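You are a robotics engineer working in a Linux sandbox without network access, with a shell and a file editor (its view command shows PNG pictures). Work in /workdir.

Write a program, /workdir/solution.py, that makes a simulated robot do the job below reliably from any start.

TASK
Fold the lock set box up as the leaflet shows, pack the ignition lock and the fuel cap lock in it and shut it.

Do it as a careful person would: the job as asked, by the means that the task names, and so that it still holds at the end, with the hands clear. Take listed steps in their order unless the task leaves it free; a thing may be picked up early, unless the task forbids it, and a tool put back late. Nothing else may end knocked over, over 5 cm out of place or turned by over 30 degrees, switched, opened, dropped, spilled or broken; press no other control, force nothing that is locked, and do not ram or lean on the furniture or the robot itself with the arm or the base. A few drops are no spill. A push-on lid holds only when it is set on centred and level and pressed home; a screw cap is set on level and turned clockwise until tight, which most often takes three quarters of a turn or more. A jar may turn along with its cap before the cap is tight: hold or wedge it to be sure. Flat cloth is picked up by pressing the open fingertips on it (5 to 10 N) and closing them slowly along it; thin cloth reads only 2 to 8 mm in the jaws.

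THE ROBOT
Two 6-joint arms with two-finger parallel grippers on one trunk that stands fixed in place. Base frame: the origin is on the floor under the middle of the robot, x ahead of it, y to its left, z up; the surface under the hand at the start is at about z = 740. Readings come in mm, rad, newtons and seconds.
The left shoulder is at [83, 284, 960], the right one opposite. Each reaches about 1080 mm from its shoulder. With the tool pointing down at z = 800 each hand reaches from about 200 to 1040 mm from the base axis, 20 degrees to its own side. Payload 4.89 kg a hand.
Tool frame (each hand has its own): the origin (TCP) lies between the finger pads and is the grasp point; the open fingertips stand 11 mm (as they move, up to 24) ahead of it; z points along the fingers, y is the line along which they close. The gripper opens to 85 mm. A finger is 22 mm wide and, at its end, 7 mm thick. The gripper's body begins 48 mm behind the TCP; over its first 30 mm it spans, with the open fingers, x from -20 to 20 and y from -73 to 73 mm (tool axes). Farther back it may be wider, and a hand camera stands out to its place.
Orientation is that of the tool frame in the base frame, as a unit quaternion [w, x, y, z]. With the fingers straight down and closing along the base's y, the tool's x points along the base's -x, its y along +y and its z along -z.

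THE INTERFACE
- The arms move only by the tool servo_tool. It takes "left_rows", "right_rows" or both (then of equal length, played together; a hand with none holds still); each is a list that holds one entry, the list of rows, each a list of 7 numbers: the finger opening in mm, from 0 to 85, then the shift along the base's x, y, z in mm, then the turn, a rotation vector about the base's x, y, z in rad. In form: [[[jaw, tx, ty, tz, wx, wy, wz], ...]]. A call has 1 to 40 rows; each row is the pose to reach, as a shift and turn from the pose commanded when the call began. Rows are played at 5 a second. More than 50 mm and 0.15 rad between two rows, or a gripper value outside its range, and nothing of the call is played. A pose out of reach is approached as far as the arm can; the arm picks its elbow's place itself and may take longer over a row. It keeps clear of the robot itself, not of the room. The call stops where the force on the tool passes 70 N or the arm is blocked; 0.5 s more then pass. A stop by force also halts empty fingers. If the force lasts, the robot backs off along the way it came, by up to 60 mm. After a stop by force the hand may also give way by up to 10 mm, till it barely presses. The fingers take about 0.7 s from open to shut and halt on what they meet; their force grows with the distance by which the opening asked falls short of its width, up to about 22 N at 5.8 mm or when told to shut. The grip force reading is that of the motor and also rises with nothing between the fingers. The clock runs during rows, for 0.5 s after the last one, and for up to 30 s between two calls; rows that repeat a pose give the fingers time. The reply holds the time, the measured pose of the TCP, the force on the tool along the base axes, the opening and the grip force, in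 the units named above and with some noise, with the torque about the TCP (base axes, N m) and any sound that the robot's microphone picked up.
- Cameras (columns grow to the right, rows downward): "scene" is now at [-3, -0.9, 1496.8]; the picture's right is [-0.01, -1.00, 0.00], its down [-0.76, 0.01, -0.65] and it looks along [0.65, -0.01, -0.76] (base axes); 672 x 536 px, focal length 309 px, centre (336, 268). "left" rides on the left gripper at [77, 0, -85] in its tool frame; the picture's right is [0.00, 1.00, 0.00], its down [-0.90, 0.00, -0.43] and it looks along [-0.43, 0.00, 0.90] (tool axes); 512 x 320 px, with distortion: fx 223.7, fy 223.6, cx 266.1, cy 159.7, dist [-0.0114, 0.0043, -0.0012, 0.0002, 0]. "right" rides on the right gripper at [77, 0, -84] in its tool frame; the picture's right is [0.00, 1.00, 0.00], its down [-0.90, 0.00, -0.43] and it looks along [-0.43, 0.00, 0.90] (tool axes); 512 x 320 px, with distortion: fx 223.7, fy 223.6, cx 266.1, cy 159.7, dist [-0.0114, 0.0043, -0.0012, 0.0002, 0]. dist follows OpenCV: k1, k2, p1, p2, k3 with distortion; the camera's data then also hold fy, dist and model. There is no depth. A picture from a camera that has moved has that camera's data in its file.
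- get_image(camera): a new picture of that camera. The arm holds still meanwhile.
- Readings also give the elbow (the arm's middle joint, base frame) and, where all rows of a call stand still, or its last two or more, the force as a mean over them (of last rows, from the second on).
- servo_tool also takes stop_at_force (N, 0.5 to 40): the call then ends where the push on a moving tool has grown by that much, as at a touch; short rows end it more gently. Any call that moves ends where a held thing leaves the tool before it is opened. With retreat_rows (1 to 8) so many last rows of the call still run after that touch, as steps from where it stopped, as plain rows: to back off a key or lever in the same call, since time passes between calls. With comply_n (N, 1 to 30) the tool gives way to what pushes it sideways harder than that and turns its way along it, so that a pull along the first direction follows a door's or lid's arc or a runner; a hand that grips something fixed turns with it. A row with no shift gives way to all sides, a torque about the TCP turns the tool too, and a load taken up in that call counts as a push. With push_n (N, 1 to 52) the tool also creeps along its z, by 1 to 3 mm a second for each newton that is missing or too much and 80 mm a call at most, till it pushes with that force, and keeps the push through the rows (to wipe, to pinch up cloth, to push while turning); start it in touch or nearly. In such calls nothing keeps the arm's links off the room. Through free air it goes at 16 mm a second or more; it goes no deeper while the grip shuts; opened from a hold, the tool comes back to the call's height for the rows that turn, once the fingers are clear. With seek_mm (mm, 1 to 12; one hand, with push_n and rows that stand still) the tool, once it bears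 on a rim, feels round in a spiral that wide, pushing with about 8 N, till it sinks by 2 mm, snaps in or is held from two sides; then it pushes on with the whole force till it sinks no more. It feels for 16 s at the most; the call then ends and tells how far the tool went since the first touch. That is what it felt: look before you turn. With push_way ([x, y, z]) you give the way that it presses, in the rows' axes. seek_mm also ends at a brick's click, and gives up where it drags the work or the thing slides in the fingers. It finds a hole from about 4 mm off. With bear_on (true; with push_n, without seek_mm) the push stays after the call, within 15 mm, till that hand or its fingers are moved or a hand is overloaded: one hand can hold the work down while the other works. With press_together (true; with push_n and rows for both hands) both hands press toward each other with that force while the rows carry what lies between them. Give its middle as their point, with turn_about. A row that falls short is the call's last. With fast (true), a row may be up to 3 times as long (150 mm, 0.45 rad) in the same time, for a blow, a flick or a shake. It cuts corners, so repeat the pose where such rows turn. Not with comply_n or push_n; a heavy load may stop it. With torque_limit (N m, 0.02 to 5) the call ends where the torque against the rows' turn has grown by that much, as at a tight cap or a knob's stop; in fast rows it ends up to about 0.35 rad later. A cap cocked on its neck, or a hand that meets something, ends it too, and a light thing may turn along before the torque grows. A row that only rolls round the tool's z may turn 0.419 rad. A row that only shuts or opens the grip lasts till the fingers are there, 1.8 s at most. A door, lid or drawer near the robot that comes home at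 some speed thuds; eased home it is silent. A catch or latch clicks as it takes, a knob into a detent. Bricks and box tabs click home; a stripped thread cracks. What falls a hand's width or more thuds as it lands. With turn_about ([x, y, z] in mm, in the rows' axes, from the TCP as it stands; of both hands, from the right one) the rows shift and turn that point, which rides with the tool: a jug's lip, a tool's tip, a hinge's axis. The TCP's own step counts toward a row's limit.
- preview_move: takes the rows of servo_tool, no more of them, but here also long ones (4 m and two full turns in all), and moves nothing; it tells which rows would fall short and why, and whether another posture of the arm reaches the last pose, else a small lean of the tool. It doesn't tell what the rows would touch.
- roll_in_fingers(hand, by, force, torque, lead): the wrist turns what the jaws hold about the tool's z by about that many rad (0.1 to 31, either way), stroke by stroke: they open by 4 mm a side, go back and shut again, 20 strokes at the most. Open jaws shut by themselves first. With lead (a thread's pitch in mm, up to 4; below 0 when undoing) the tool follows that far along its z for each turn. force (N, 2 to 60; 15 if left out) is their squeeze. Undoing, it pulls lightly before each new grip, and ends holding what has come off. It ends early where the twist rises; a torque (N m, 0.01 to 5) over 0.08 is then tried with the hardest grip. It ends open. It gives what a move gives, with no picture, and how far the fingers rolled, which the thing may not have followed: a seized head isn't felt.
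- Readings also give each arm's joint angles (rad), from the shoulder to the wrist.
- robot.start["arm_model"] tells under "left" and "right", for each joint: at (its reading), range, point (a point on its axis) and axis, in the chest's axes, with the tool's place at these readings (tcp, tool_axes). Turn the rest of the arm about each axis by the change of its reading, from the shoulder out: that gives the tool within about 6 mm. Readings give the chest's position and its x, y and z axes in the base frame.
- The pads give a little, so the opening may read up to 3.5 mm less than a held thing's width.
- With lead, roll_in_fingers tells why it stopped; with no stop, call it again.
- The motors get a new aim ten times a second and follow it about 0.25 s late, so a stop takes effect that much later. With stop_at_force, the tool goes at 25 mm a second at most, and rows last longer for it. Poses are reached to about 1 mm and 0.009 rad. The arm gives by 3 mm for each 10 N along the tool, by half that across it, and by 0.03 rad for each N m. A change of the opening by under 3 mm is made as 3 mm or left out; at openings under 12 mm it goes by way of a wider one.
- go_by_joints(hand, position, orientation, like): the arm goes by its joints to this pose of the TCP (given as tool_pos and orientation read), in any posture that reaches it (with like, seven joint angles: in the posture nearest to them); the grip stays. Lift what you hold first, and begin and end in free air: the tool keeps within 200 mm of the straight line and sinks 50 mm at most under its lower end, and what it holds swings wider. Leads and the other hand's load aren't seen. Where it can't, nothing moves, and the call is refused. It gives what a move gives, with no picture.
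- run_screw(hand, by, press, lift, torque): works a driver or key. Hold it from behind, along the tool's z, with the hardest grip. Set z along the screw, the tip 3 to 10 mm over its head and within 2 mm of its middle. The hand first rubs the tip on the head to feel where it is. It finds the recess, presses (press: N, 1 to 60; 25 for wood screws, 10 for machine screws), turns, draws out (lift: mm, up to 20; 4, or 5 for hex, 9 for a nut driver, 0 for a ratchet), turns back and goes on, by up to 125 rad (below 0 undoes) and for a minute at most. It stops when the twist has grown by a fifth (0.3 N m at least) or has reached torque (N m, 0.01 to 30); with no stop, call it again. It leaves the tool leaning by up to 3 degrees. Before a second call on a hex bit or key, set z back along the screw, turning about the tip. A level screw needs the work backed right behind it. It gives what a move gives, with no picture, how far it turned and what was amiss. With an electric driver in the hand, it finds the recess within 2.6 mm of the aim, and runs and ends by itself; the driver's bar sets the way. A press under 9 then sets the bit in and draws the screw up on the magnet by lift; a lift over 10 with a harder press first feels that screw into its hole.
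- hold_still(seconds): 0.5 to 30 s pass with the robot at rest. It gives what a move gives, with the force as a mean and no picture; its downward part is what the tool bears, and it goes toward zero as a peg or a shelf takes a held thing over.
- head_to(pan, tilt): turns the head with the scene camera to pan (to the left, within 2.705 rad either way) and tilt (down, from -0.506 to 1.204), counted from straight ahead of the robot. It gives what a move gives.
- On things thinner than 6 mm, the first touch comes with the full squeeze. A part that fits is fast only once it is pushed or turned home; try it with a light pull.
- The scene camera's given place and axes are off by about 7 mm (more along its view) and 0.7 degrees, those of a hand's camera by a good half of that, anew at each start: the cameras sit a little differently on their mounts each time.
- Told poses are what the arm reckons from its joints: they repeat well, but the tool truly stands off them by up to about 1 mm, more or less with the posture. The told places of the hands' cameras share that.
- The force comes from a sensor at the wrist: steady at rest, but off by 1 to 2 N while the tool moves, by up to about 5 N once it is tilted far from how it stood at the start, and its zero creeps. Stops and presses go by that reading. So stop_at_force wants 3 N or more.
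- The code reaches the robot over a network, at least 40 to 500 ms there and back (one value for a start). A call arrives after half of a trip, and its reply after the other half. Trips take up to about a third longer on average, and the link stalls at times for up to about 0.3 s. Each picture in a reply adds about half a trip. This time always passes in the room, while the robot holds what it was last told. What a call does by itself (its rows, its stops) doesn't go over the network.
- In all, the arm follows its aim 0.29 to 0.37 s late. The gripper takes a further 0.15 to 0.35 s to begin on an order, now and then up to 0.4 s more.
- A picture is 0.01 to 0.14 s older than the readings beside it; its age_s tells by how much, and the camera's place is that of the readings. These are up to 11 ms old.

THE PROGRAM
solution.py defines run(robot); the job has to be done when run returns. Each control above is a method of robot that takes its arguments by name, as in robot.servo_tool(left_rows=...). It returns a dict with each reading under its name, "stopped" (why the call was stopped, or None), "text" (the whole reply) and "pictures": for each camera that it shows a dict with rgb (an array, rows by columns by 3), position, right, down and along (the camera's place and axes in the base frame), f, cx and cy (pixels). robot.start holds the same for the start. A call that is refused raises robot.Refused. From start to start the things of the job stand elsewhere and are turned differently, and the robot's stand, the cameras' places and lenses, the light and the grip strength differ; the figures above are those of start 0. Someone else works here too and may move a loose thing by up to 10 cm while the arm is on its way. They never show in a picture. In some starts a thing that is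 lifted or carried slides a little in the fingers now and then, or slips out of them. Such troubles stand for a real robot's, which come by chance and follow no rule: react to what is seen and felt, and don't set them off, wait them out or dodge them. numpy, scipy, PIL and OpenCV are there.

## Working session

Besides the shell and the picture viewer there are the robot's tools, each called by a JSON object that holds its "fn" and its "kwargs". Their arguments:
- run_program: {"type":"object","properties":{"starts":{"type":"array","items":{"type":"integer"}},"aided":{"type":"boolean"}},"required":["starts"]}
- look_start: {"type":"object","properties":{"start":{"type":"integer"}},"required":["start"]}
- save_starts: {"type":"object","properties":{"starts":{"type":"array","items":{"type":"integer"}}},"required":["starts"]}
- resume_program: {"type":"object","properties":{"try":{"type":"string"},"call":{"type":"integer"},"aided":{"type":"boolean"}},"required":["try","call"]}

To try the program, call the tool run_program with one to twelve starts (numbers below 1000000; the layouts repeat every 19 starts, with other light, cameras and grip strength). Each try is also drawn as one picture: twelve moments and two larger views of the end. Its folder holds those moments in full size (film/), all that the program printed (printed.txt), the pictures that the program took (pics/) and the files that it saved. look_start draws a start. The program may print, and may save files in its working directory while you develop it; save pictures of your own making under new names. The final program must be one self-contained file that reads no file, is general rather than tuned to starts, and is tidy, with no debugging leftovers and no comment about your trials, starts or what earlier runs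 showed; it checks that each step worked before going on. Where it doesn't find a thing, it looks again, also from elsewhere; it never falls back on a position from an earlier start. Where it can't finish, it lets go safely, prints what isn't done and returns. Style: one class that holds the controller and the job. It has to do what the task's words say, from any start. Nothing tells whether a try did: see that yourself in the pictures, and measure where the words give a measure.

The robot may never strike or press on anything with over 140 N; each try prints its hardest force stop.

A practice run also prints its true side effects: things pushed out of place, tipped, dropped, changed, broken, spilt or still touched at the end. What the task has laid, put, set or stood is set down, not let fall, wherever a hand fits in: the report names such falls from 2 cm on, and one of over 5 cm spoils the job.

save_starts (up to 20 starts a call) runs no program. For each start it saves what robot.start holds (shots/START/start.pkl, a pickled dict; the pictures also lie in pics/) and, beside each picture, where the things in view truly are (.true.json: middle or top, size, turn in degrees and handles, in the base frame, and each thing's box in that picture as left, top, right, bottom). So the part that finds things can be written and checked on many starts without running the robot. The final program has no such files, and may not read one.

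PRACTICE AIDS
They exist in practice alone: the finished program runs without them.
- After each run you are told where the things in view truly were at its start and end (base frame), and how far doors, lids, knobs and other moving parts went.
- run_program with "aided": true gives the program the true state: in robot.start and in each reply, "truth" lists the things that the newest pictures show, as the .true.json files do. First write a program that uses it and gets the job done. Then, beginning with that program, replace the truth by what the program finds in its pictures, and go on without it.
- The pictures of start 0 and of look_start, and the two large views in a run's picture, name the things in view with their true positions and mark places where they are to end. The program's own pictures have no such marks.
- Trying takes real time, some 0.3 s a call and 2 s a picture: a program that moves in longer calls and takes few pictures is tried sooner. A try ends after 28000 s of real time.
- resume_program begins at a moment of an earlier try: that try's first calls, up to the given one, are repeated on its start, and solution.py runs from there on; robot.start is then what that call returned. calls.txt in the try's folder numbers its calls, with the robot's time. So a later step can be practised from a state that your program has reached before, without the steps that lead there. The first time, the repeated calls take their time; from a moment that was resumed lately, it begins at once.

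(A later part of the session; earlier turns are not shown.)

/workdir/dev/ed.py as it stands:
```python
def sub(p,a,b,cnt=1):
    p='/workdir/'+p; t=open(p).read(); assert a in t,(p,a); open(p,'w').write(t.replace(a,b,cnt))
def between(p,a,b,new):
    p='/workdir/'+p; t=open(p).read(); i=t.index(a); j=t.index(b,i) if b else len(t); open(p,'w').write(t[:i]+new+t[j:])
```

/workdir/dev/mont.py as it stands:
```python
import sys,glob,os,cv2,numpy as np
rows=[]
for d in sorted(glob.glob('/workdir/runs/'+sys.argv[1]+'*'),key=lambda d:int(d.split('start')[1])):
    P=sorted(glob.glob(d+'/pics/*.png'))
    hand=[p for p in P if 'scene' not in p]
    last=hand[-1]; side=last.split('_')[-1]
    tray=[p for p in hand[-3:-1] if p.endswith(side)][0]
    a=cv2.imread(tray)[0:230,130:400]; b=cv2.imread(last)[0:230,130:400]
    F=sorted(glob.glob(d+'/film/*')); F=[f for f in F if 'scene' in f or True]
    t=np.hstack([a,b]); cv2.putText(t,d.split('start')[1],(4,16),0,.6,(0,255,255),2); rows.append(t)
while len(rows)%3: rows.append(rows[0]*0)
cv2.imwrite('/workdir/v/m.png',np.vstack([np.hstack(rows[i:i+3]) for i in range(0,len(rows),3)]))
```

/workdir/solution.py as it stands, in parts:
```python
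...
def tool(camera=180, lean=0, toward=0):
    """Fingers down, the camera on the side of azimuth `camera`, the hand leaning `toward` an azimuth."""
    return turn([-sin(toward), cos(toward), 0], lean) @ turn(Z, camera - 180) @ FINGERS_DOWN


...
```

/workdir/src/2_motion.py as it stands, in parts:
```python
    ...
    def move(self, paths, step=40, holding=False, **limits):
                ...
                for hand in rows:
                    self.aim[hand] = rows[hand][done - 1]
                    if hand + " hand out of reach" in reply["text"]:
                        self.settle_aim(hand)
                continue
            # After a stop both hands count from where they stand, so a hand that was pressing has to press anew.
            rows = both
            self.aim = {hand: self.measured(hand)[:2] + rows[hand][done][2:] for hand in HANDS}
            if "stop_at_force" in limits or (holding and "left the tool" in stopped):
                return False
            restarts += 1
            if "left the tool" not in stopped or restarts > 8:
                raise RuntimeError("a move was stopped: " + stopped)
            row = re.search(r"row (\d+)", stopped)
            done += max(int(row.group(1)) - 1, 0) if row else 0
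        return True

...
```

{"fn": "resume_program", "kwargs": {"try": "054_start822308", "call": 263, "aided": true}}

```text
start 822308: the program ran to its end; ended at 754 s after 32 calls; force stops 0; side effects: set box back is still touched; set box lid is still touched; picture: runs/055_start822308/film.png
truly, at the start (base frame, mm): lock set box middle [797.0, 0.0, 741.0], turned -20.0 degrees; ignition lock middle [836.0, -291.0, 757.0], turned -60.0 degrees; lock set box inside top [798.0, 1.0, 743.0], turned -20.0 degrees; fuel cap lock middle [777.0, 355.0, 756.0], turned -130.0 degrees; lock set box left back ear middle [721.0, 127.0, 741.0], turned to 0.0 degrees (shut 90.0, open 0.0); lock set box left lid wing middle [763.0, 209.0, 741.0], turned to 0.0 degrees (shut 90.0, open 0.0); lock set box left side middle [689.0, 40.0, 741.0], turned to 0.0 degrees (shut 90.0, open 0.0); lock set box left front ear middle [656.0, -49.0, 741.0], turned to -0.0 degrees (shut 90.0, open 0.0); lock set box inner wall middle [746.0, -139.0, 741.0], turned to -0.0 degrees (shut 90.0, open 0.0); lock set box lid middle [860.0, 170.0, 741.0], turned to -0.0 degrees (shut 90.0, open 0.0); lock set box back wall middle [830.0, 87.0, 741.0], turned to -0.0 degrees (shut 90.0, open 0.0); lock set box wall top middle [756.0, -113.0, 741.0], turned to -0.0 degrees (shut 90.0, open 0.0); lock set box front wall middle [765.0, -88.0, 741.0], turned to -0.0 degrees (shut 90.0, open 0.0); lock set box lid flap middle [889.0, 248.0, 741.0], turned to 0.0 degrees (shut 90.0, open 0.0)
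truly, at the end (base frame, mm): lock set box middle [713.0, -29.0, 741.0], turned 0.0 degrees; ignition lock middle [682.0, -24.0, 760.0], turned 49.0 degrees; lock set box inside top [713.0, -27.0, 743.0], turned 0.0 degrees; fuel cap lock middle [759.0, -26.0, 759.0], turned -129.0 degrees; lock set box lid middle [713.0, -23.0, 788.0], turned to 93.3 degrees (shut 90.0, open 0.0); lock set box back wall middle [713.0, 41.0, 766.0], turned to 88.3 degrees (shut 90.0, open 0.0); lock set box wall top middle [713.0, -95.0, 790.0], turned to 89.3 degrees (shut 90.0, open 0.0); lock set box right back ear middle [777.0, 37.0, 766.0], turned to 89.6 degrees (shut 90.0, open 0.0); lock set box left back ear middle [648.0, 36.0, 766.0], turned to 89.5 degrees (shut 90.0, open 0.0); lock set box front wall middle [713.0, -98.0, 766.0], turned to 89.4 degrees (shut 90.0, open 0.0); lock set box lid flap middle [713.0, -87.0, 766.0], turned to 86.6 degrees (shut 90.0, open 0.0); lock set box left lid wing middle [627.0, -26.0, 770.0], turned to 94.6 degrees (shut 90.0, open 0.0); lock set box right lid wing middle [799.0, -25.0, 770.0], turned to 93.9 degrees (shut 90.0, open 0.0); lock set box inner wall middle [713.0, -91.0, 766.0], turned to 89.8 degrees (shut 90.0, open 0.0); lock set box right side middle [805.0, -29.0, 766.0], turned to 89.4 degrees (shut 90.0, open 0.0); lock set box left side middle [621.0, -30.0, 766.0], turned to 89.8 degrees (shut 90.0, open 0.0)
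truly, parts that move: lock set box left back ear turns from 90 (shut) to 0 (open) degrees: 0 at the start, -18.8 to 144.6 on the way, 89.5 at the end; lock set box left lid wing turns from 90 (shut) to 0 (open) degrees: 0 at the start, 0 to 158.5 on the way, 94.6 at the end; lock set box left side turns from 90 (shut) to 0 (open) degrees: 0 at the start, 0 to 142.8 on the way, 89.8 at the end; lock set box left front ear turns from 90 (shut) to 0 (open) degrees: -0 at the start, -18.9 to 146.1 on the way, 89.6 at the end; lock set box inner wall turns from 90 (shut) to 0 (open) degrees: -0 at the start, -0.2 to 122.7 on the way, 89.8 at the end; lock set box lid turns from 90 (shut) to 0 (open) degrees: -0 at the start, -0.2 to 93.3 on the way, 93.3 at the end; lock set box back wall turns from 90 (shut) to 0 (open) degrees: -0 at the start, -0.9 to 90.5 on the way, 88.3 at the end; lock set box wall top turns from 90 (shut) to 0 (open) degrees: -0 at the start, -0 to 91.1 on the way, 89.3 at the end
```

```bash
cd /workdir && grep -v "PIC" runs/055_start822308/log.txt | cut -c1-260
```

```text
time: 720.2
left_tool_pos: [712.1, 7.6, 804.3]
left_orientation: [0.001, 0.002, 0.989, -0.147]
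left_contact_force: [-3.2, 2.3, 2.9]
left_ft_torque: [-0.23, -0.31, 0.04]
left_gripper_width: 86.0
left_grip_force: 0.9
left_joint angles: [0.3, 0.803, 0.0, 1.391, 2.286, 1.292, 0.309]
left_elbow: [349.9, 323.0, 1255.1]
right_tool_pos: [710.5, -160.4, 830.6]
right_orientation: [0.087, -0.701, 0.703, 0.085]
right_contact_force: [-0.5, -0.2, -0.4]
right_ft_torque: [0.06, -0.05, -0.02]
right_gripper_width: 0.0
right_grip_force: 32.7
right_joint angles: [0.101, 0.644, 0.0, 1.578, 2.248, 1.326, -1.463]
right_elbow: [313.1, -387.1, 1300.0]
left joints allow a turn about the tool's z of: [3.316, -2.618]
chest position: [0.0, 0.0, 960.0]
chest axes: [[1.0, 0.0001, 0.0001], [-0.0001, 1.0, 0.0], [-0.0001, 0.0, 1.0]]
head pan, tilt: [0.0, 0.852]
stopped in row 1 (left hand): the held thing left the tool; 
2 L[-0.7 32.1 54.6]f[-2 2 2]w86 F[-2.7 -127.6 67.2]f[0 0 -1]w0 box(0.0,0.0,0.0) B=88 F=89 Fl=95 I=90 Lb=90 Lid=80 Ls=90 Lw=95 Rb=89 Rs=89 Rw=94 T=89
3 L[-0. 30. 54.1]f[-2 3 2]w86 F[-2.8 -127.5 67.2]f[0 0 -1]w0 box(0.4,-0.6,0.0) B=88 F=89 Fl=95 I=90 Lb=90 Lid=80 Ls=90 Lw=95 Rb=90 Rs=89 Rw=94 T=89
169 [ -0.  -10.5  66.9] {'lid': 79.5, 'back wall': 88.5, 'left back ear': 89.5, 'right back ear': 89.5, 'lid flap': 95.2, 'left lid wing': 94.6, 'right lid wing': 93.9}
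5 L[-0. 29.3 53.8]f[-1 2 2]w86 F[-2.7 -127.5 67.2]f[0 0 -1]w0 box(0.4,-1.0,0.0) B=89 F=89 Fl=96 I=90 Lb=90 Lid=80 Ls=90 Lw=95 Rb=90 Rs=89 Rw=94 T=89
170 [ -0.  -11.4  65.9] {'lid': 79.7, 'back wall': 89.1, 'left back ear': 89.5, 'right back ear': 89.5, 'lid flap': 95.7, 'left lid wing': 94.6, 'right lid wing': 93.9}
7 L[-0. 29.5 53.5]f[-1 2 2]w86 F[-2.7 -127.5 67.2]f[-1 0 -1]w0 box(0.4,-1.0,0.0) B=89 F=89 Fl=95 I=90 Lb=90 Lid=81 Ls=90 Lw=95 Rb=90 Rs=89 Rw=94 T=89
171 [ -0.  -11.4  65. ] {'lid': 80.6, 'back wall': 88.9, 'left back ear': 89.5, 'right back ear': 89.5, 'lid flap': 95.3, 'left lid wing': 94.6, 'right lid wing': 93.9}
9 L[0.1 29.2 52.3]f[-1 2 2]w86 F[-2.7 -127.6 67.2]f[-1 0 -1]w0 box(0.4,-1.0,0.0) B=89 F=89 Fl=95 I=90 Lb=90 Lid=82 Ls=90 Lw=95 Rb=90 Rs=89 Rw=94 T=89
172 [  0.1 -12.   63. ] {'lid': 82.0, 'back wall': 88.8, 'left back ear': 89.5, 'right back ear': 89.5, 'lid flap': 94.7, 'left lid wing': 94.6, 'right lid wing': 93.9}
11 L[0. 28.6 51.8]f[-1 2 2]w86 F[-2.7 -127.5 67.2]f[-1 0 -1]w0 box(0.4,-1.2,-0.0) B=89 F=89 Fl=95 I=90 Lb=90 Lid=82 Ls=90 Lw=95 Rb=90 Rs=89 Rw=94 T=89
173 [  0.1 -12.8  61.7] {'lid': 82.4, 'back wall': 89.3, 'left back ear': 89.5, 'right back ear': 89.5, 'lid flap': 95.0, 'left lid wing': 94.6, 'right lid wing': 93.9}
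13 L[-0.1 29. 51.1]f[-1 2 1]w86 F[-2.7 -127.5 67.2]f[0 0 -1]w0 box(0.4,-1.2,-0.0) B=89 F=89 Fl=94 I=90 Lb=90 Lid=84 Ls=90 Lw=95 Rb=90 Rs=89 Rw=94 T=89
174 [ -0.1 -12.4  60.4] {'lid': 83.6, 'back wall': 89.0, 'left back ear': 89.5, 'right back ear': 89.5, 'lid flap': 94.1, 'left lid wing': 94.6, 'right lid wing': 93.9}
15 L[-0.1 28.5 50.3]f[-1 2 1]w86 F[-2.7 -127.6 67.2]f[-1 0 -1]w0 box(0.4,-1.2,-0.0) B=89 F=89 Fl=94 I=90 Lb=90 Lid=85 Ls=90 Lw=95 Rb=90 Rs=89 Rw=94 T=89
175 [ -0.1 -13.1  59. ] {'lid': 84.8, 'back wall': 89.1, 'left back ear': 89.5, 'right back ear': 89.5, 'lid flap': 93.6, 'left lid wing': 94.6, 'right lid wing': 93.9}
17 L[0. 28.9 49.9]f[-1 2 2]w86 F[-2.7 -127.6 67.2]f[0 0 -1]w0 box(0.4,-1.4,-0.0) B=89 F=89 Fl=93 I=90 Lb=90 Lid=86 Ls=90 Lw=95 Rb=90 Rs=89 Rw=94 T=89
176 [  0.1 -12.9  57.9] {'lid': 86.0, 'back wall': 88.7, 'right back ear': 89.5, 'left back ear': 89.5, 'lid flap': 92.7, 'left lid wing': 94.6, 'right lid wing': 93.9}
19 L[0. 27.7 48.9]f[-1 2 2]w85 F[-2.7 -127.6 67.2]f[-1 0 -1]w0 box(0.4,-1.6,0.0) B=89 F=89 Fl=92 I=90 Lb=90 Lid=87 Ls=90 Lw=95 Rb=90 Rs=89 Rw=94 T=89
177 [  0.1 -14.1  56.2] {'lid': 87.1, 'back wall': 88.9, 'right back ear': 89.5, 'left back ear': 89.5, 'lid flap': 92.0, 'left lid wing': 94.6, 'right lid wing': 93.9}
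21 L[0.1 28.4 47.8]f[-1 2 2]w85 F[-2.7 -127.5 67.2]f[0 0 -1]w0 box(0.4,-1.6,0.0) B=88 F=89 Fl=90 I=90 Lb=90 Lid=89 Ls=90 Lw=95 Rb=89 Rs=89 Rw=94 T=89
178 [  0.1 -13.6  54.3] {'lid': 88.9, 'back wall': 88.2, 'left back ear': 89.5, 'right back ear': 89.4, 'lid flap': 90.4, 'left lid wing': 94.6, 'right lid wing': 93.9}
23 L[0.2 27.3 47.4]f[-2 2 2]w85 F[-2.7 -127.5 67.2]f[-1 0 -1]w0 box(0.4,-1.8,0.2) B=89 F=89 Fl=91 I=90 Lb=90 Lid=89 Ls=90 Lw=95 Rb=90 Rs=89 Rw=94 T=89
179 [  0.3 -14.8  53.2] {'lid': 89.0, 'back wall': 89.0, 'left back ear': 89.5, 'right back ear': 89.5, 'lid flap': 90.6, 'left lid wing': 94.6, 'right lid wing': 93.9}
25 L[0. 27.8 46.9]f[-1 3 1]w85 F[-2.7 -127.5 67.2]f[-1 0 -1]w0 box(0.4,-1.8,0.2) B=88 F=89 Fl=89 I=90 Lb=90 Lid=90 Ls=90 Lw=95 Rb=90 Rs=89 Rw=94 T=89
180 [  0.1 -14.4  52. ] {'lid': 90.4, 'back wall': 88.5, 'right back ear': 89.5, 'left back ear': 89.5, 'lid flap': 89.3, 'right lid wing': 93.9, 'left lid wing': 94.6}
27 L[-0.1 27.7 46.1]f[-1 2 1]w85 F[-2.7 -127.5 67.2]f[-1 0 -1]w0 box(0.4,-1.8,0.2) B=88 F=89 Fl=88 I=90 Lb=90 Lid=92 Ls=90 Lw=95 Rb=89 Rs=89 Rw=94 T=89
181 [ -0.1 -14.6  50.6] {'lid': 91.6, 'back wall': 88.2, 'left back ear': 89.5, 'right back ear': 89.4, 'lid flap': 88.1, 'left lid wing': 94.6, 'right lid wing': 93.9}
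29 L[-0.1 27.7 45.6]f[-1 0 2]w85 F[-2.7 -127.6 67.2]f[0 0 -1]w0 box(0.4,-2.0,0.0) B=88 F=89 Fl=87 I=90 Lb=90 Lid=92 Ls=90 Lw=95 Rb=89 Rs=89 Rw=94 T=89
182 [  0.  -14.6  49.4] {'lid': 92.4, 'back wall': 88.2, 'right back ear': 89.4, 'left back ear': 89.5, 'lid flap': 87.4, 'left lid wing': 94.6, 'right lid wing': 93.9}
31 L[0.1 27.5 45.3]f[-2 2 3]w85 F[-2.7 -127.5 67.2]f[0 0 -1]w0 box(0.4,-2.0,0.0) B=89 F=89 Fl=87 I=90 Lb=90 Lid=93 Ls=90 Lw=95 Rb=90 Rs=89 Rw=94 T=89
183 [  0.2 -14.9  48.5] {'lid': 93.0, 'back wall': 88.5, 'right back ear': 89.8, 'left back ear': 89.5, 'lid flap': 86.9, 'left lid wing': 94.6, 'right lid wing': 93.9}
```

```bash
cd /workdir && python3 - <<'E'
import sys; sys.path.insert(0,'dev')
from ed import *
sub('src/2_motion.py','''            if "stop_at_force" in limits or (holding and "left the tool" in stopped):
                return False
            restarts += 1
            if "left the tool" not in stopped or restarts > 8:
''','''            # Card that slides off a finger is also told as a thing leaving the tool.
            lost = "left the tool" in stopped
            if holding if lost else "stop_at_force" in limits:
                return False
            restarts += 1
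            if not lost or restarts > 8:
''')
E
./mk final && diff solution.py dev/final_v3.py; grep -n "stop_at_force" solution.py; awk 'length>120' solution.py
```

```text
1298 solution.py
219,221c219
<             # Card that slides off a finger is also told as a thing leaving the tool.
<             lost = "left the tool" in stopped
<             if holding if lost else "stop_at_force" in limits:
---
>             if "stop_at_force" in limits or (holding and "left the tool" in stopped):
224c222
<             if not lost or restarts > 8:
---
>             if "left the tool" not in stopped or restarts > 8:
221:            if holding if lost else "stop_at_force" in limits:
653:            if not self.go(hand, over(-12), step=3, stop_at_force=5) and abs(self.tip(hand)[2]) < 10:
1059:            if self.go(hand, over(8, jaw), step=5, stop_at_force=6):
1082:            self.shift(hand, (0, 0, 3 - height), step=4, stop_at_force=4.5, holding=True)
1229:        self.go(hand, *[astride(a) for a in range(170, 183, 2)], stop_at_force=20)
```

{"fn": "run_program", "kwargs": {"starts": [269835,155210,594073,415780,214556,150909,708772,901460,828010,90148,779431,531295]}}

```text
start 269835: the program ran to its end; ended at 650 s after 289 calls; force stops 0; side effects: none; picture: runs/056_start269835/film.png
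truly, at the start (base frame, mm): lock set box middle [583.0, 45.0, 741.0], turned -17.0 degrees; ignition lock middle [663.0, -308.0, 757.0], turned 78.0 degrees; lock set box inside top [584.0, 47.0, 743.0], turned -17.0 degrees; fuel cap lock middle [541.0, 347.0, 756.0], turned -167.0 degrees; lock set box right front ear middle [665.0, -80.0, 741.0], turned to -0.0 degrees (shut 90.0, open 0.0); lock set box inner wall middle [539.0, -96.0, 741.0], turned to 0.0 degrees (shut 90.0, open 0.0); lock set box lid flap middle [662.0, 298.0, 741.0], turned to 0.0 degrees (shut 90.0, open 0.0); lock set box left lid wing middle [538.0, 252.0, 741.0], turned to 0.0 degrees (shut 90.0, open 0.0); lock set box lid middle [637.0, 218.0, 741.0], turned to -0.0 degrees (shut 90.0, open 0.0); lock set box wall top middle [547.0, -70.0, 741.0], turned to -0.0 degrees (shut 90.0, open 0.0); lock set box front wall middle [556.0, -44.0, 741.0], turned to -0.0 degrees (shut 90.0, open 0.0); lock set box right side middle [694.0, 11.0, 741.0], turned to 0.0 degrees (shut 90.0, open 0.0); lock set box back wall middle [611.0, 134.0, 741.0], turned to -0.0 degrees (shut 90.0, open 0.0); lock set box left back ear middle [501.0, 168.0, 741.0], turned to 0.0 degrees (shut 90.0, open 0.0); lock set box right lid wing middle [738.0, 190.0, 741.0], turned to 0.0 degrees (shut 90.0, open 0.0); lock set box right back ear middle [721.0, 100.0, 741.0], turned to 0.0 degrees (shut 90.0, open 0.0)
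truly, at the end (base frame, mm): lock set box middle [564.0, -28.0, 741.0], turned 0.0 degrees; ignition lock middle [532.0, -24.0, 760.0], turned 49.0 degrees; lock set box inside top [564.0, -26.0, 743.0], turned 0.0 degrees; fuel cap lock middle [610.0, -26.0, 759.0], turned -167.0 degrees
truly, parts that move: lock set box right front ear turns from 90 (shut) to 0 (open) degrees: -0 at the start, -17.1 to 144.6 on the way, 89.6 at the end; lock set box inner wall turns from 90 (shut) to 0 (open) degrees: 0 at the start, -0.3 to 124.3 on the way, 93.1 at the end; lock set box lid flap turns from 90 (shut) to 0 (open) degrees: 0 at the start, 0 to 108.6 on the way, 87.2 at the end; lock set box left lid wing turns from 90 (shut) to 0 (open) degrees: 0 at the start, 0 to 159.1 on the way, 94.9 at the end; lock set box lid turns from 90 (shut) to 0 (open) degrees: -0 at the start, -0.6 to 92.7 on the way, 92.7 at the end; lock set box wall top turns from 90 (shut) to 0 (open) degrees: -0 at the start, -0 to 86.4 on the way, 86 at the end; lock set box front wall turns from 90 (shut) to 0 (open) degrees: -0 at the start, -0 to 90.7 on the way, 89.4 at the end; lock set box right side turns from 90 (shut) to 0 (open) degrees: 0 at the start, 0 to 142.2 on the way, 89.3 at the end
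The box is folded, both locks are in it and its lid is shut.

start 155210: the program ran to its end; ended at 658 s after 278 calls; force stops 0; side effects: none; picture: runs/056_start155210/film.png
truly, at the start (base frame, mm): lock set box middle [680.0, 32.0, 741.0], turned 157.0 degrees; ignition lock middle [635.0, -294.0, 757.0], turned -173.0 degrees; lock set box inside top [680.0, 30.0, 743.0], turned 157.0 degrees; fuel cap lock middle [589.0, 468.0, 756.0], turned -130.0 degrees; lock set box lid flap middle [575.0, -211.0, 741.0], turned to 0.0 degrees (shut 90.0, open 0.0); lock set box left lid wing middle [704.0, -179.0, 741.0], turned to 0.0 degrees (shut 90.0, open 0.0); lock set box lid middle [608.0, -134.0, 741.0], turned to -0.0 degrees (shut 90.0, open 0.0); lock set box right lid wing middle [511.0, -95.0, 741.0], turned to 0.0 degrees (shut 90.0, open 0.0); lock set box left back ear middle [750.0, -99.0, 741.0], turned to 0.0 degrees (shut 90.0, open 0.0); lock set box back wall middle [643.0, -54.0, 741.0], turned to -0.0 degrees (shut 90.0, open 0.0); lock set box right front ear middle [612.0, 165.0, 741.0], turned to -0.0 degrees (shut 90.0, open 0.0); lock set box right back ear middle [538.0, -7.0, 741.0], turned to 0.0 degrees (shut 90.0, open 0.0); lock set box inner wall middle [739.0, 167.0, 741.0], turned to 0.0 degrees (shut 90.0, open 0.0); lock set box left side middle [787.0, -14.0, 741.0], turned to 0.0 degrees (shut 90.0, open 0.0); lock set box right side middle [574.0, 78.0, 741.0], turned to 0.0 degrees (shut 90.0, open 0.0); lock set box wall top middle [728.0, 143.0, 741.0], turned to -0.0 degrees (shut 90.0, open 0.0)
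truly, at the end (base frame, mm): 
truly, parts that move: lock set box lid flap turns from 90 (shut) to 0 (open) degrees: 0 at the start, 0 to 108.1 on the way, 85.8 at the end; lock set box left lid wing turns from 90 (shut) to 0 (open) degrees: 0 at the start, 0 to 159 on the way, 94.7 at the end; lock set box lid turns from 90 (shut) to 0 (open) degrees: -0 at the start, -0.2 to 93.9 on the way, 93.9 at the end; lock set box right lid wing turns from 90 (shut) to 0 (open) degrees: 0 at the start, 0 to 158.4 on the way, 94.3 at the end; lock set box left back ear turns from 90 (shut) to 0 (open) degrees: 0 at the start, -13.8 to 143.6 on the way, 89.4 at the end; lock set box back wall turns from 90 (shut) to 0 (open) degrees: -0 at the start, -1.1 to 90.5 on the way, 87.5 at the end; lock set box right front ear turns from 90 (shut) to 0 (open) degrees: -0 at the start, -18.5 to 147.1 on the way, 89.6 at the end; lock set box right back ear turns from 90 (shut) to 0 (open) degrees: 0 at the start, -18.5 to 147.4 on the way, 89.4 at the end
The box is folded, both locks are in it and its lid is shut.

start 594073: the program ran to its end; ended at 717 s after 270 calls; force stops 0; side effects: none; picture: runs/056_start594073/film.png
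truly, at the start (base frame, mm): lock set box middle [642.0, 36.0, 741.0], turned -38.0 degrees; ignition lock middle [626.0, -381.0, 757.0], turned 118.0 degrees; lock set box inside top [643.0, 37.0, 743.0], turned -38.0 degrees; fuel cap lock middle [712.0, 395.0, 756.0], turned 177.0 degrees; lock set box left back ear middle [609.0, 180.0, 741.0], turned to 0.0 degrees (shut 90.0, open 0.0); lock set box left lid wing middle [674.0, 245.0, 741.0], turned to 0.0 degrees (shut 90.0, open 0.0); lock set box left side middle [551.0, 108.0, 741.0], turned to 0.0 degrees (shut 90.0, open 0.0); lock set box back wall middle [700.0, 109.0, 741.0], turned to -0.0 degrees (shut 90.0, open 0.0); lock set box lid middle [755.0, 178.0, 741.0], turned to -0.0 degrees (shut 90.0, open 0.0); lock set box left front ear middle [493.0, 33.0, 741.0], turned to -0.0 degrees (shut 90.0, open 0.0); lock set box inner wall middle [550.0, -80.0, 741.0], turned to 0.0 degrees (shut 90.0, open 0.0); lock set box wall top middle [567.0, -59.0, 741.0], turned to -0.0 degrees (shut 90.0, open 0.0); lock set box lid flap middle [807.0, 243.0, 741.0], turned to 0.0 degrees (shut 90.0, open 0.0); lock set box front wall middle [584.0, -37.0, 741.0], turned to -0.0 degrees (shut 90.0, open 0.0); lock set box right front ear middle [674.0, -110.0, 741.0], turned to -0.0 degrees (shut 90.0, open 0.0); lock set box right back ear middle [790.0, 37.0, 741.0], turned to 0.0 degrees (shut 90.0, open 0.0)
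truly, at the end (base frame, mm): lock set box middle [613.0, -68.0, 741.0], turned 0.0 degrees; ignition lock middle [583.0, -62.0, 760.0], turned -131.0 degrees; lock set box inside top [613.0, -67.0, 743.0], turned 0.0 degrees; fuel cap lock middle [660.0, -66.0, 759.0], turned 177.0 degrees
truly, parts that move: lock set box left back ear turns from 90 (shut) to 0 (open) degrees: 0 at the start, -16.4 to 145.2 on the way, 89.4 at the end; lock set box left lid wing turns from 90 (shut) to 0 (open) degrees: 0 at the start, 0 to 160.2 on the way, 95.6 at the end; lock set box left side turns from 90 (shut) to 0 (open) degrees: 0 at the start, 0 to 141.9 on the way, 89.4 at the end; lock set box back wall turns from 90 (shut) to 0 (open) degrees: -0 at the start, -1 to 90.5 on the way, 87.5 at the end; lock set box lid turns from 90 (shut) to 0 (open) degrees: -0 at the start, -0.2 to 93.7 on the way, 93.7 at the end; lock set box left front ear turns from 90 (shut) to 0 (open) degrees: -0 at the start, -16.4 to 145.9 on the way, 89.6 at the end; lock set box inner wall turns from 90 (shut) to 0 (open) degrees: 0 at the start, -0.1 to 122.8 on the way, 90.2 at the end; lock set box wall top turns from 90 (shut) to 0 (open) degrees: -0 at the start, -0 to 90.8 on the way, 89 at the end
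The box is folded, both locks are in it and its lid is shut.

start 415780: the program ran to its end; ended at 681 s after 302 calls; force stops 0; side effects: none; picture: runs/056_start415780/film.png
truly, at the start (base frame, mm): lock set box middle [649.0, 43.0, 741.0], turned 104.0 degrees; ignition lock middle [607.0, -321.0, 757.0], turned 24.0 degrees; lock set box inside top [647.0, 43.0, 743.0], turned 104.0 degrees; fuel cap lock middle [855.0, 232.0, 756.0], turned -100.0 degrees; lock set box left back ear middle [588.0, -92.0, 741.0], turned to 0.0 degrees (shut 90.0, open 0.0); lock set box right side middle [620.0, 155.0, 741.0], turned to 0.0 degrees (shut 90.0, open 0.0); lock set box right back ear middle [530.0, 132.0, 741.0], turned to 0.0 degrees (shut 90.0, open 0.0); lock set box left side middle [678.0, -69.0, 741.0], turned to -0.0 degrees (shut 90.0, open 0.0); lock set box left lid wing middle [497.0, -104.0, 741.0], turned to 0.0 degrees (shut 90.0, open 0.0); lock set box right front ear middle [712.0, 179.0, 741.0], turned to 0.0 degrees (shut 90.0, open 0.0); lock set box right lid wing middle [444.0, 99.0, 741.0], turned to 0.0 degrees (shut 90.0, open 0.0); lock set box left front ear middle [770.0, -45.0, 741.0], turned to -0.0 degrees (shut 90.0, open 0.0); lock set box back wall middle [559.0, 20.0, 741.0], turned to 0.0 degrees (shut 90.0, open 0.0); lock set box front wall middle [739.0, 66.0, 741.0], turned to -0.0 degrees (shut 90.0, open 0.0); lock set box lid middle [473.0, -2.0, 741.0], turned to -0.0 degrees (shut 90.0, open 0.0); lock set box wall top middle [766.0, 73.0, 741.0], turned to 0.0 degrees (shut 90.0, open 0.0)
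truly, at the end (base frame, mm): 
truly, parts that move: lock set box left back ear turns from 90 (shut) to 0 (open) degrees: 0 at the start, -18 to 144.9 on the way, 89.5 at the end; lock set box right side turns from 90 (shut) to 0 (open) degrees: 0 at the start, 0 to 143.5 on the way, 89.6 at the end; lock set box right back ear turns from 90 (shut) to 0 (open) degrees: 0 at the start, -20.6 to 143.9 on the way, 89.5 at the end; lock set box left side turns from 90 (shut) to 0 (open) degrees: -0 at the start, -0 to 142.5 on the way, 89.4 at the end; lock set box left lid wing turns from 90 (shut) to 0 (open) degrees: 0 at the start, 0 to 158.4 on the way, 94.5 at the end; lock set box right front ear turns from 90 (shut) to 0 (open) degrees: 0 at the start, -20.6 to 147.2 on the way, 89.6 at the end; lock set box right lid wing turns from 90 (shut) to 0 (open) degrees: 0 at the start, 0 to 158.3 on the way, 94.4 at the end; lock set box left front ear turns from 90 (shut) to 0 (open) degrees: -0 at the start, -18 to 145.9 on the way, 89.6 at the end
The box is folded, both locks are in it and its lid is shut.

start 214556: the program ran to its end; ended at 666 s after 279 calls; force stops 0; side effects: none; picture: runs/056_start214556/film.png
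truly, at the start (base frame, mm): lock set box middle [775.0, 15.0, 741.0], turned -146.0 degrees; ignition lock middle [678.0, -375.0, 757.0], turned -91.0 degrees; lock set box inside top [776.0, 13.0, 743.0], turned -146.0 degrees; fuel cap lock middle [919.0, 251.0, 756.0], turned 143.0 degrees; lock set box inner wall middle [692.0, 137.0, 741.0], turned to 0.0 degrees (shut 90.0, open 0.0); lock set box wall top middle [707.0, 115.0, 741.0], turned to -0.0 degrees (shut 90.0, open 0.0); lock set box front wall middle [722.0, 92.0, 741.0], turned to -0.0 degrees (shut 90.0, open 0.0); lock set box left front ear middle [817.0, 158.0, 741.0], turned to -0.0 degrees (shut 90.0, open 0.0); lock set box right front ear middle [626.0, 29.0, 741.0], turned to -0.0 degrees (shut 90.0, open 0.0); lock set box right lid wing middle [790.0, -197.0, 741.0], turned to 0.0 degrees (shut 90.0, open 0.0); lock set box left side middle [871.0, 79.0, 741.0], turned to 0.0 degrees (shut 90.0, open 0.0); lock set box right back ear middle [731.0, -127.0, 741.0], turned to 0.0 degrees (shut 90.0, open 0.0); lock set box right side middle [679.0, -50.0, 741.0], turned to 0.0 degrees (shut 90.0, open 0.0); lock set box lid flap middle [922.0, -205.0, 741.0], turned to 0.0 degrees (shut 90.0, open 0.0); lock set box lid middle [876.0, -136.0, 741.0], turned to -0.0 degrees (shut 90.0, open 0.0); lock set box back wall middle [827.0, -63.0, 741.0], turned to -0.0 degrees (shut 90.0, open 0.0)
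truly, at the end (base frame, mm): 
truly, parts that move: lock set box inner wall turns from 90 (shut) to 0 (open) degrees: 0 at the start, -0.1 to 122.6 on the way, 86.6 at the end; lock set box wall top turns from 90 (shut) to 0 (open) degrees: -0 at the start, -0 to 95.1 on the way, 92.5 at the end; lock set box front wall turns from 90 (shut) to 0 (open) degrees: -0 at the start, -0 to 90.7 on the way, 89.4 at the end; lock set box left front ear turns from 90 (shut) to 0 (open) degrees: -0 at the start, -13.3 to 144.1 on the way, 89.6 at the end; lock set box right front ear turns from 90 (shut) to 0 (open) degrees: -0 at the start, -18.9 to 148.2 on the way, 89.6 at the end; lock set box right lid wing turns from 90 (shut) to 0 (open) degrees: 0 at the start, 0 to 159 on the way, 94.8 at the end; lock set box left side turns from 90 (shut) to 0 (open) degrees: 0 at the start, 0 to 140.9 on the way, 89.5 at the end; lock set box right back ear turns from 90 (shut) to 0 (open) degrees: 0 at the start, -18.9 to 145.6 on the way, 89.4 at the end
The box is folded, both locks are in it and its lid is shut.

start 150909: the program ran to its end; ended at 696 s after 287 calls; force stops 0; side effects: none; picture: runs/056_start150909/film.png
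truly, at the start (base frame, mm): lock set box middle [788.0, 115.0, 741.0], turned 159.0 degrees; ignition lock middle [897.0, -140.0, 757.0], turned 26.0 degrees; lock set box inside top [787.0, 114.0, 743.0], turned 159.0 degrees; fuel cap lock middle [658.0, 448.0, 756.0], turned 36.0 degrees; lock set box right front ear middle [715.0, 246.0, 741.0], turned to -0.0 degrees (shut 90.0, open 0.0); lock set box right side middle [680.0, 158.0, 741.0], turned to 0.0 degrees (shut 90.0, open 0.0); lock set box inner wall middle [842.0, 253.0, 741.0], turned to 0.0 degrees (shut 90.0, open 0.0); lock set box wall top middle [832.0, 228.0, 741.0], turned to -0.0 degrees (shut 90.0, open 0.0); lock set box front wall middle [822.0, 202.0, 741.0], turned to -0.0 degrees (shut 90.0, open 0.0)
truly, at the end (base frame, mm): lock set box middle [713.0, 107.0, 741.0], turned -180.0 degrees
truly, parts that move: lock set box right front ear turns from 90 (shut) to 0 (open) degrees: -0 at the start, -15.9 to 148.5 on the way, 89.6 at the end; lock set box right side turns from 90 (shut) to 0 (open) degrees: 0 at the start, 0 to 141.8 on the way, 89.4 at the end; lock set box inner wall turns from 90 (shut) to 0 (open) degrees: 0 at the start, -0.2 to 123.2 on the way, 92.1 at the end; lock set box wall top turns from 90 (shut) to 0 (open) degrees: -0 at the start, -0 to 88.6 on the way, 87.1 at the end; lock set box front wall turns from 90 (shut) to 0 (open) degrees: -0 at the start, -0 to 90.6 on the way, 89.4 at the end; lock set box lid turns from 90 (shut) to 0 (open) degrees: -0 at the start, -0.2 to 92.1 on the way, 92.1 at the end; lock set box left lid wing turns from 90 (shut) to 0 (open) degrees: 0 at the start, 0 to 158.8 on the way, 94.8 at the end; lock set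 box lid flap turns from 90 (shut) to 0 (open) degrees: 0 at the start, 0 to 110 on the way, 88 at the end
The box is folded, both locks are in it and its lid is shut.

start 708772: the program ran to its end; ended at 791 s after 357 calls; force stops 0; side effects: none; picture: runs/056_start708772/film.png
truly, at the start (base frame, mm): lock set box middle [724.0, -208.0, 741.0], turned 15.0 degrees; ignition lock middle [570.0, -396.0, 757.0], turned -73.0 degrees; lock set box inside top [724.0, -206.0, 743.0], turned 15.0 degrees; fuel cap lock middle [746.0, 198.0, 756.0], turned -143.0 degrees; lock set box left front ear middle [638.0, -329.0, 741.0], turned to -0.0 degrees (shut 90.0, open 0.0); lock set box left side middle [613.0, -238.0, 741.0], turned to 0.0 degrees (shut 90.0, open 0.0); lock set box wall top middle [756.0, -324.0, 741.0], turned to -0.0 degrees (shut 90.0, open 0.0); lock set box front wall middle [749.0, -298.0, 741.0], turned to -0.0 degrees (shut 90.0, open 0.0); lock set box inner wall middle [763.0, -350.0, 741.0], turned to 0.0 degrees (shut 90.0, open 0.0); lock set box lid flap middle [656.0, 48.0, 741.0], turned to 0.0 degrees (shut 90.0, open 0.0); lock set box left lid wing middle [575.0, -57.0, 741.0], turned to 0.0 degrees (shut 90.0, open 0.0); lock set box left back ear middle [589.0, -148.0, 741.0], turned to 0.0 degrees (shut 90.0, open 0.0); lock set box lid middle [677.0, -33.0, 741.0], turned to -0.0 degrees (shut 90.0, open 0.0); lock set box back wall middle [700.0, -118.0, 741.0], turned to -0.0 degrees (shut 90.0, open 0.0); lock set box right lid wing middle [778.0, -3.0, 741.0], turned to 0.0 degrees (shut 90.0, open 0.0); lock set box right front ear middle [861.0, -269.0, 741.0], turned to -0.0 degrees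 (shut 90.0, open 0.0)
truly, at the end (base frame, mm): lock set box middle [613.0, -68.0, 741.0], turned 0.0 degrees; ignition lock middle [582.0, -63.0, 760.0], turned 49.0 degrees; lock set box inside top [613.0, -66.0, 743.0], turned 0.0 degrees; fuel cap lock middle [662.0, -66.0, 759.0], turned -139.0 degrees
truly, parts that move: lock set box left front ear turns from 90 (shut) to 0 (open) degrees: -0 at the start, -16.9 to 146.5 on the way, 89.6 at the end; lock set box left side turns from 90 (shut) to 0 (open) degrees: 0 at the start, 0 to 142.1 on the way, 89.7 at the end; lock set box wall top turns from 90 (shut) to 0 (open) degrees: -0 at the start, -0 to 90.2 on the way, 88.3 at the end; lock set box front wall turns from 90 (shut) to 0 (open) degrees: -0 at the start, -0 to 90.7 on the way, 89.4 at the end; lock set box inner wall turns from 90 (shut) to 0 (open) degrees: 0 at the start, -0.1 to 122.8 on the way, 90.8 at the end; lock set box lid flap turns from 90 (shut) to 0 (open) degrees: 0 at the start, 0 to 109.4 on the way, 87.1 at the end; lock set box left lid wing turns from 90 (shut) to 0 (open) degrees: 0 at the start, 0 to 159 on the way, 94.8 at the end; lock set box left back ear turns from 90 (shut) to 0 (open) degrees: 0 at the start, -16.8 to 146 on the way, 89.5 at the end
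The ignition lock has slipped out of the fingers and has to be picked up again.
The fuel cap lock has slipped out of the fingers and has to be picked up again.
The fuel cap lock has slipped out of the fingers and has to be picked up again.
The box is folded, both locks are in it and its lid is shut.

start 901460: the program ran to its end; ended at 699 s after 325 calls; force stops 0; side effects: none; picture: runs/056_start901460/film.png
truly, at the start (base frame, mm): lock set box middle [702.0, 6.0, 741.0], turned 27.0 degrees; ignition lock middle [724.0, -413.0, 757.0], turned 21.0 degrees; lock set box inside top [701.0, 8.0, 743.0], turned 27.0 degrees; fuel cap lock middle [917.0, 188.0, 756.0], turned -107.0 degrees; lock set box left front ear middle [642.0, -131.0, 741.0], turned to -0.0 degrees (shut 90.0, open 0.0); lock set box inner wall middle [769.0, -125.0, 741.0], turned to -0.0 degrees (shut 90.0, open 0.0); lock set box wall top middle [757.0, -101.0, 741.0], turned to -0.0 degrees (shut 90.0, open 0.0); lock set box left side middle [599.0, -46.0, 741.0], turned to 0.0 degrees (shut 90.0, open 0.0); lock set box front wall middle [745.0, -77.0, 741.0], turned to -0.0 degrees (shut 90.0, open 0.0); lock set box left back ear middle [557.0, 37.0, 741.0], turned to 0.0 degrees (shut 90.0, open 0.0); lock set box right front ear middle [848.0, -26.0, 741.0], turned to -0.0 degrees (shut 90.0, open 0.0)
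truly, at the end (base frame, mm): lock set box middle [715.0, -68.0, 741.0], turned 0.0 degrees; ignition lock middle [684.0, -66.0, 760.0], turned 49.0 degrees; lock set box inside top [715.0, -66.0, 743.0], turned 0.0 degrees; fuel cap lock middle [761.0, -67.0, 759.0], turned -144.0 degrees
truly, parts that move: lock set box left front ear turns from 90 (shut) to 0 (open) degrees: -0 at the start, -17.9 to 143.5 on the way, 89.6 at the end; lock set box inner wall turns from 90 (shut) to 0 (open) degrees: -0 at the start, -0.1 to 122.9 on the way, 88.8 at the end; lock set box wall top turns from 90 (shut) to 0 (open) degrees: -0 at the start, -0 to 92.1 on the way, 90.3 at the end; lock set box left side turns from 90 (shut) to 0 (open) degrees: 0 at the start, 0 to 142.5 on the way, 89.9 at the end; lock set box front wall turns from 90 (shut) to 0 (open) degrees: -0 at the start, -0 to 90.7 on the way, 89.4 at the end; lock set box left back ear turns from 90 (shut) to 0 (open) degrees: 0 at the start, -17.9 to 145.9 on the way, 89.6 at the end; lock set box right front ear turns from 90 (shut) to 0 (open) degrees: -0 at the start, -15.9 to 145.4 on the way, 89.6 at the end; lock set box right lid wing turns from 90 (shut) to 0 (open) degrees: 0 at the start, 0 to 159.1 on the way, 94.8 at the end
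The ignition lock has slipped out of the fingers and has to be picked up again.
The fuel cap lock has slipped out of the fingers and has to be picked up again.
The fuel cap lock has slipped out of the fingers and has to be picked up again.
The box is folded, both locks are in it and its lid is shut.

start 828010: the program ran to its end; ended at 1091 s after 432 calls; force stops 0; side effects: none; picture: runs/056_start828010/film.png
truly, at the start (base frame, mm): lock set box middle [712.0, -3.0, 741.0], turned -124.0 degrees; ignition lock middle [821.0, -410.0, 757.0], turned 44.0 degrees; lock set box inside top [713.0, -4.0, 743.0], turned -124.0 degrees; fuel cap lock middle [859.0, 348.0, 756.0], turned -99.0 degrees; lock set box left front ear middle [697.0, 145.0, 741.0], turned to -0.0 degrees (shut 90.0, open 0.0); lock set box right side middle [648.0, -100.0, 741.0], turned to 0.0 degrees (shut 90.0, open 0.0); lock set box left side middle [776.0, 93.0, 741.0], turned to 0.0 degrees (shut 90.0, open 0.0); lock set box inner wall middle [589.0, 78.0, 741.0], turned to 0.0 degrees (shut 90.0, open 0.0); lock set box wall top middle [611.0, 63.0, 741.0], turned to -0.0 degrees (shut 90.0, open 0.0); lock set box right front ear middle [569.0, -47.0, 741.0], turned to -0.0 degrees (shut 90.0, open 0.0); lock set box front wall middle [634.0, 48.0, 741.0], turned to -0.0 degrees (shut 90.0, open 0.0); lock set box right back ear middle [725.0, -151.0, 741.0], turned to 0.0 degrees (shut 90.0, open 0.0); lock set box right lid wing middle [807.0, -193.0, 741.0], turned to 0.0 degrees (shut 90.0, open 0.0); lock set box left back ear middle [853.0, 42.0, 741.0], turned to 0.0 degrees (shut 90.0, open 0.0); lock set box back wall middle [790.0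, -55.0, 741.0], turned to -0.0 degrees (shut 90.0, open 0.0)
truly, at the end (base frame, mm): 
truly, parts that move: lock set box left front ear turns from 90 (shut) to 0 (open) degrees: -0 at the start, -17.2 to 144.9 on the way, 89.6 at the end; lock set box right side turns from 90 (shut) to 0 (open) degrees: 0 at the start, -0.2 to 141.4 on the way, 89.5 at the end; lock set box left side turns from 90 (shut) to 0 (open) degrees: 0 at the start, -0.2 to 142.2 on the way, 89.3 at the end; lock set box inner wall turns from 90 (shut) to 0 (open) degrees: 0 at the start, -0.2 to 123.5 on the way, 90 at the end; lock set box wall top turns from 90 (shut) to 0 (open) degrees: -0 at the start, -0 to 90.9 on the way, 89.1 at the end; lock set box right front ear turns from 90 (shut) to 0 (open) degrees: -0 at the start, -14.4 to 146.9 on the way, 89.6 at the end; lock set box front wall turns from 90 (shut) to 0 (open) degrees: -0 at the start, -0 to 90.6 on the way, 89.4 at the end; lock set box right back ear turns from 90 (shut) to 0 (open) degrees: 0 at the start, -14.4 to 147.6 on the way, 89.6 at the end
The box is folded, both locks are in it and its lid is shut.

start 90148: the program ran to its end; ended at 680 s after 302 calls; force stops 0; side effects: none; picture: runs/056_start90148/film.png
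truly, at the start (base frame, mm): lock set box middle [650.0, -9.0, 741.0], turned -35.0 degrees; ignition lock middle [658.0, -343.0, 757.0], turned -42.0 degrees; lock set box inside top [651.0, -7.0, 743.0], turned -35.0 degrees; fuel cap lock middle [565.0, 228.0, 756.0], turned -18.0 degrees; lock set box left back ear middle [608.0, 133.0, 741.0], turned to 0.0 degrees (shut 90.0, open 0.0); lock set box left lid wing middle [669.0, 202.0, 741.0], turned to 0.0 degrees (shut 90.0, open 0.0); lock set box left side middle [555.0, 57.0, 741.0], turned to 0.0 degrees (shut 90.0, open 0.0); lock set box back wall middle [703.0, 68.0, 741.0], turned to -0.0 degrees (shut 90.0, open 0.0); lock set box lid middle [753.0, 140.0, 741.0], turned to -0.0 degrees (shut 90.0, open 0.0); lock set box lid flap middle [801.0, 209.0, 741.0], turned to 0.0 degrees (shut 90.0, open 0.0); lock set box left front ear middle [501.0, -21.0, 741.0], turned to -0.0 degrees (shut 90.0, open 0.0); lock set box right front ear middle [691.0, -153.0, 741.0], turned to -0.0 degrees (shut 90.0, open 0.0); lock set box right lid wing middle [841.0, 83.0, 741.0], turned to 0.0 degrees (shut 90.0, open 0.0); lock set box right back ear middle [798.0, 1.0, 741.0], turned to 0.0 degrees (shut 90.0, open 0.0); lock set box front wall middle [597.0, -86.0, 741.0], turned to -0.0 degrees (shut 90.0, open 0.0); lock set box inner wall middle [566.0, -130.0, 741.0], turned to 0.0 degrees (shut 90.0, open 0.0)
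truly, at the end (base frame, mm): lock set box middle [613.0, -48.0, 741.0], turned 0.0 degrees; ignition lock middle [581.0, -45.0, 760.0], turned 49.0 degrees; lock set box inside top [613.0, -46.0, 743.0], turned 0.0 degrees; fuel cap lock middle [658.0, -46.0, 759.0], turned -18.0 degrees
truly, parts that move: lock set box left back ear turns from 90 (shut) to 0 (open) degrees: 0 at the start, -17.1 to 147.4 on the way, 89.5 at the end; lock set box left lid wing turns from 90 (shut) to 0 (open) degrees: 0 at the start, 0 to 158.7 on the way, 94.6 at the end; lock set box left side turns from 90 (shut) to 0 (open) degrees: 0 at the start, 0 to 142.2 on the way, 89.9 at the end; lock set box back wall turns from 90 (shut) to 0 (open) degrees: -0 at the start, -1 to 90.5 on the way, 89 at the end; lock set box lid turns from 90 (shut) to 0 (open) degrees: -0 at the start, -0.1 to 92.8 on the way, 92.8 at the end; lock set box lid flap turns from 90 (shut) to 0 (open) degrees: 0 at the start, 0 to 109.2 on the way, 87.2 at the end; lock set box left front ear turns from 90 (shut) to 0 (open) degrees: -0 at the start, -17.1 to 147.1 on the way, 89.6 at the end; lock set box right front ear turns from 90 (shut) to 0 (open) degrees: -0 at the start, -14.7 to 144.2 on the way, 89.6 at the end
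The box is folded, both locks are in it and its lid is shut.

start 779431: the program ran to its end; ended at 655 s after 285 calls; force stops 0; side effects: none; picture: runs/056_start779431/film.png
truly, at the start (base frame, mm): lock set box middle [788.0, -20.0, 741.0], turned 134.0 degrees; ignition lock middle [646.0, -370.0, 757.0], turned -46.0 degrees; lock set box inside top [787.0, -21.0, 743.0], turned 134.0 degrees; fuel cap lock middle [718.0, 238.0, 756.0], turned -120.0 degrees; lock set box lid flap middle [599.0, -205.0, 741.0], turned to 0.0 degrees (shut 90.0, open 0.0); lock set box lid middle [659.0, -147.0, 741.0], turned to -0.0 degrees (shut 90.0, open 0.0); lock set box left lid wing middle [730.0, -224.0, 741.0], turned to 0.0 degrees (shut 90.0, open 0.0); lock set box right lid wing middle [583.0, -74.0, 741.0], turned to 0.0 degrees (shut 90.0, open 0.0); lock set box right side middle [707.0, 63.0, 741.0], turned to 0.0 degrees (shut 90.0, open 0.0); lock set box right back ear middle [641.0, -3.0, 741.0], turned to 0.0 degrees (shut 90.0, open 0.0); lock set box back wall middle [722.0, -85.0, 741.0], turned to -0.0 degrees (shut 90.0, open 0.0); lock set box right front ear middle [775.0, 129.0, 741.0], turned to -0.0 degrees (shut 90.0, open 0.0); lock set box left back ear middle [803.0, -167.0, 741.0], turned to 0.0 degrees (shut 90.0, open 0.0)
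truly, at the end (base frame, mm): 
truly, parts that move: lock set box lid flap turns from 90 (shut) to 0 (open) degrees: 0 at the start, 0 to 106.4 on the way, 87.9 at the end; lock set box lid turns from 90 (shut) to 0 (open) degrees: -0 at the start, -0.3 to 92.1 on the way, 92.1 at the end; lock set box left lid wing turns from 90 (shut) to 0 (open) degrees: 0 at the start, 0 to 158.9 on the way, 94.8 at the end; lock set box right lid wing turns from 90 (shut) to 0 (open) degrees: 0 at the start, 0 to 158 on the way, 94.2 at the end; lock set box right side turns from 90 (shut) to 0 (open) degrees: 0 at the start, 0 to 143.1 on the way, 89.8 at the end; lock set box right back ear turns from 90 (shut) to 0 (open) degrees: 0 at the start, -19.5 to 147.8 on the way, 89.5 at the end; lock set box back wall turns from 90 (shut) to 0 (open) degrees: -0 at the start, -1 to 90.5 on the way, 89.4 at the end; lock set box right front ear turns from 90 (shut) to 0 (open) degrees: -0 at the start, -19.5 to 147.2 on the way, 89.6 at the end
The box is folded, both locks are in it and its lid is shut.

start 531295: the program ran to its end; ended at 667 s after 269 calls; force stops 0; side effects: none; picture: runs/056_start531295/film.png
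truly, at the start (base frame, mm): lock set box middle [728.0, -39.0, 741.0], turned -137.0 degrees; ignition lock middle [964.0, -363.0, 757.0], turned -179.0 degrees; lock set box inside top [730.0, -40.0, 743.0], turned -137.0 degrees; fuel cap lock middle [812.0, 322.0, 756.0], turned -117.0 degrees; lock set box right back ear middle [707.0, -186.0, 741.0], turned to 0.0 degrees (shut 90.0, open 0.0); lock set box left front ear middle [748.0, 109.0, 741.0], turned to -0.0 degrees (shut 90.0, open 0.0); lock set box right lid wing middle [778.0, -245.0, 741.0], turned to 0.0 degrees (shut 90.0, open 0.0); lock set box right side middle [644.0, -118.0, 741.0], turned to 0.0 degrees (shut 90.0, open 0.0); lock set box inner wall middle [627.0, 69.0, 741.0], turned to 0.0 degrees (shut 90.0, open 0.0); lock set box wall top middle [646.0, 49.0, 741.0], turned to -0.0 degrees (shut 90.0, open 0.0); lock set box back wall middle [792.0, -107.0, 741.0], turned to -0.0 degrees (shut 90.0, open 0.0); lock set box lid middle [852.0, -171.0, 741.0], turned to -0.0 degrees (shut 90.0, open 0.0); lock set box front wall middle [665.0, 29.0, 741.0], turned to -0.0 degrees (shut 90.0, open 0.0); lock set box left side middle [813.0, 40.0, 741.0], turned to 0.0 degrees (shut 90.0, open 0.0); lock set box lid flap middle [909.0, -232.0, 741.0], turned to 0.0 degrees (shut 90.0, open 0.0); lock set box right front ear middle [579.0, -49.0, 741.0], turned to -0.0 degrees (shut 90.0, open 0.0)
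truly, at the end (base frame, mm): 
truly, parts that move: lock set box right back ear turns from 90 (shut) to 0 (open) degrees: 0 at the start, -17.2 to 145 on the way, 89.5 at the end; lock set box left front ear turns from 90 (shut) to 0 (open) degrees: -0 at the start, -13.2 to 148.1 on the way, 89.6 at the end; lock set box right lid wing turns from 90 (shut) to 0 (open) degrees: 0 at the start, 0 to 159.4 on the way, 94.7 at the end; lock set box right side turns from 90 (shut) to 0 (open) degrees: 0 at the start, 0 to 142.2 on the way, 89.5 at the end; lock set box inner wall turns from 90 (shut) to 0 (open) degrees: 0 at the start, -0.1 to 122.6 on the way, 89 at the end; lock set box wall top turns from 90 (shut) to 0 (open) degrees: -0 at the start, -0 to 91.8 on the way, 90.2 at the end; lock set box back wall turns from 90 (shut) to 0 (open) degrees: -0 at the start, -1 to 90.5 on the way, 88.2 at the end; lock set box lid turns from 90 (shut) to 0 (open) degrees: -0 at the start, -0.2 to 92.8 on the way, 92.8 at the end
The box is folded, both locks are in it and its lid is shut.
```

```bash
cd /workdir && python3 dev/mont.py 056 && cp solution.py dev/final_v4.py; ls runs/056_start828010/pics | grep scene.png | tr '\n' ' '; python3 - <<'E'
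import cv2,glob,numpy as np
P=sorted(glob.glob('/workdir/runs/056_start828010/pics/*scene.png'))[:16]
ims=[]
for p in P:
    im=cv2.imread(p)[130:400,140:540].copy(); cv2.putText(im,p.split('/')[-1][:3],(4,16),0,.6,(0,255,255),2); ims.append(im)
while len(ims)%4: ims.append(ims[0]*0)
cv2.imwrite('/workdir/v/a.png',np.vstack([np.hstack(ims[i:i+4]) for i in range(0,len(ims),4)]))
E
```

```text
000_scene.png 003_scene.png 032_scene.png 062_scene.png 091_scene.png 119_scene.png 145_scene.png 171_scene.png 196_scene.png 221_scene.png 408_scene.png 428_scene.png 
```

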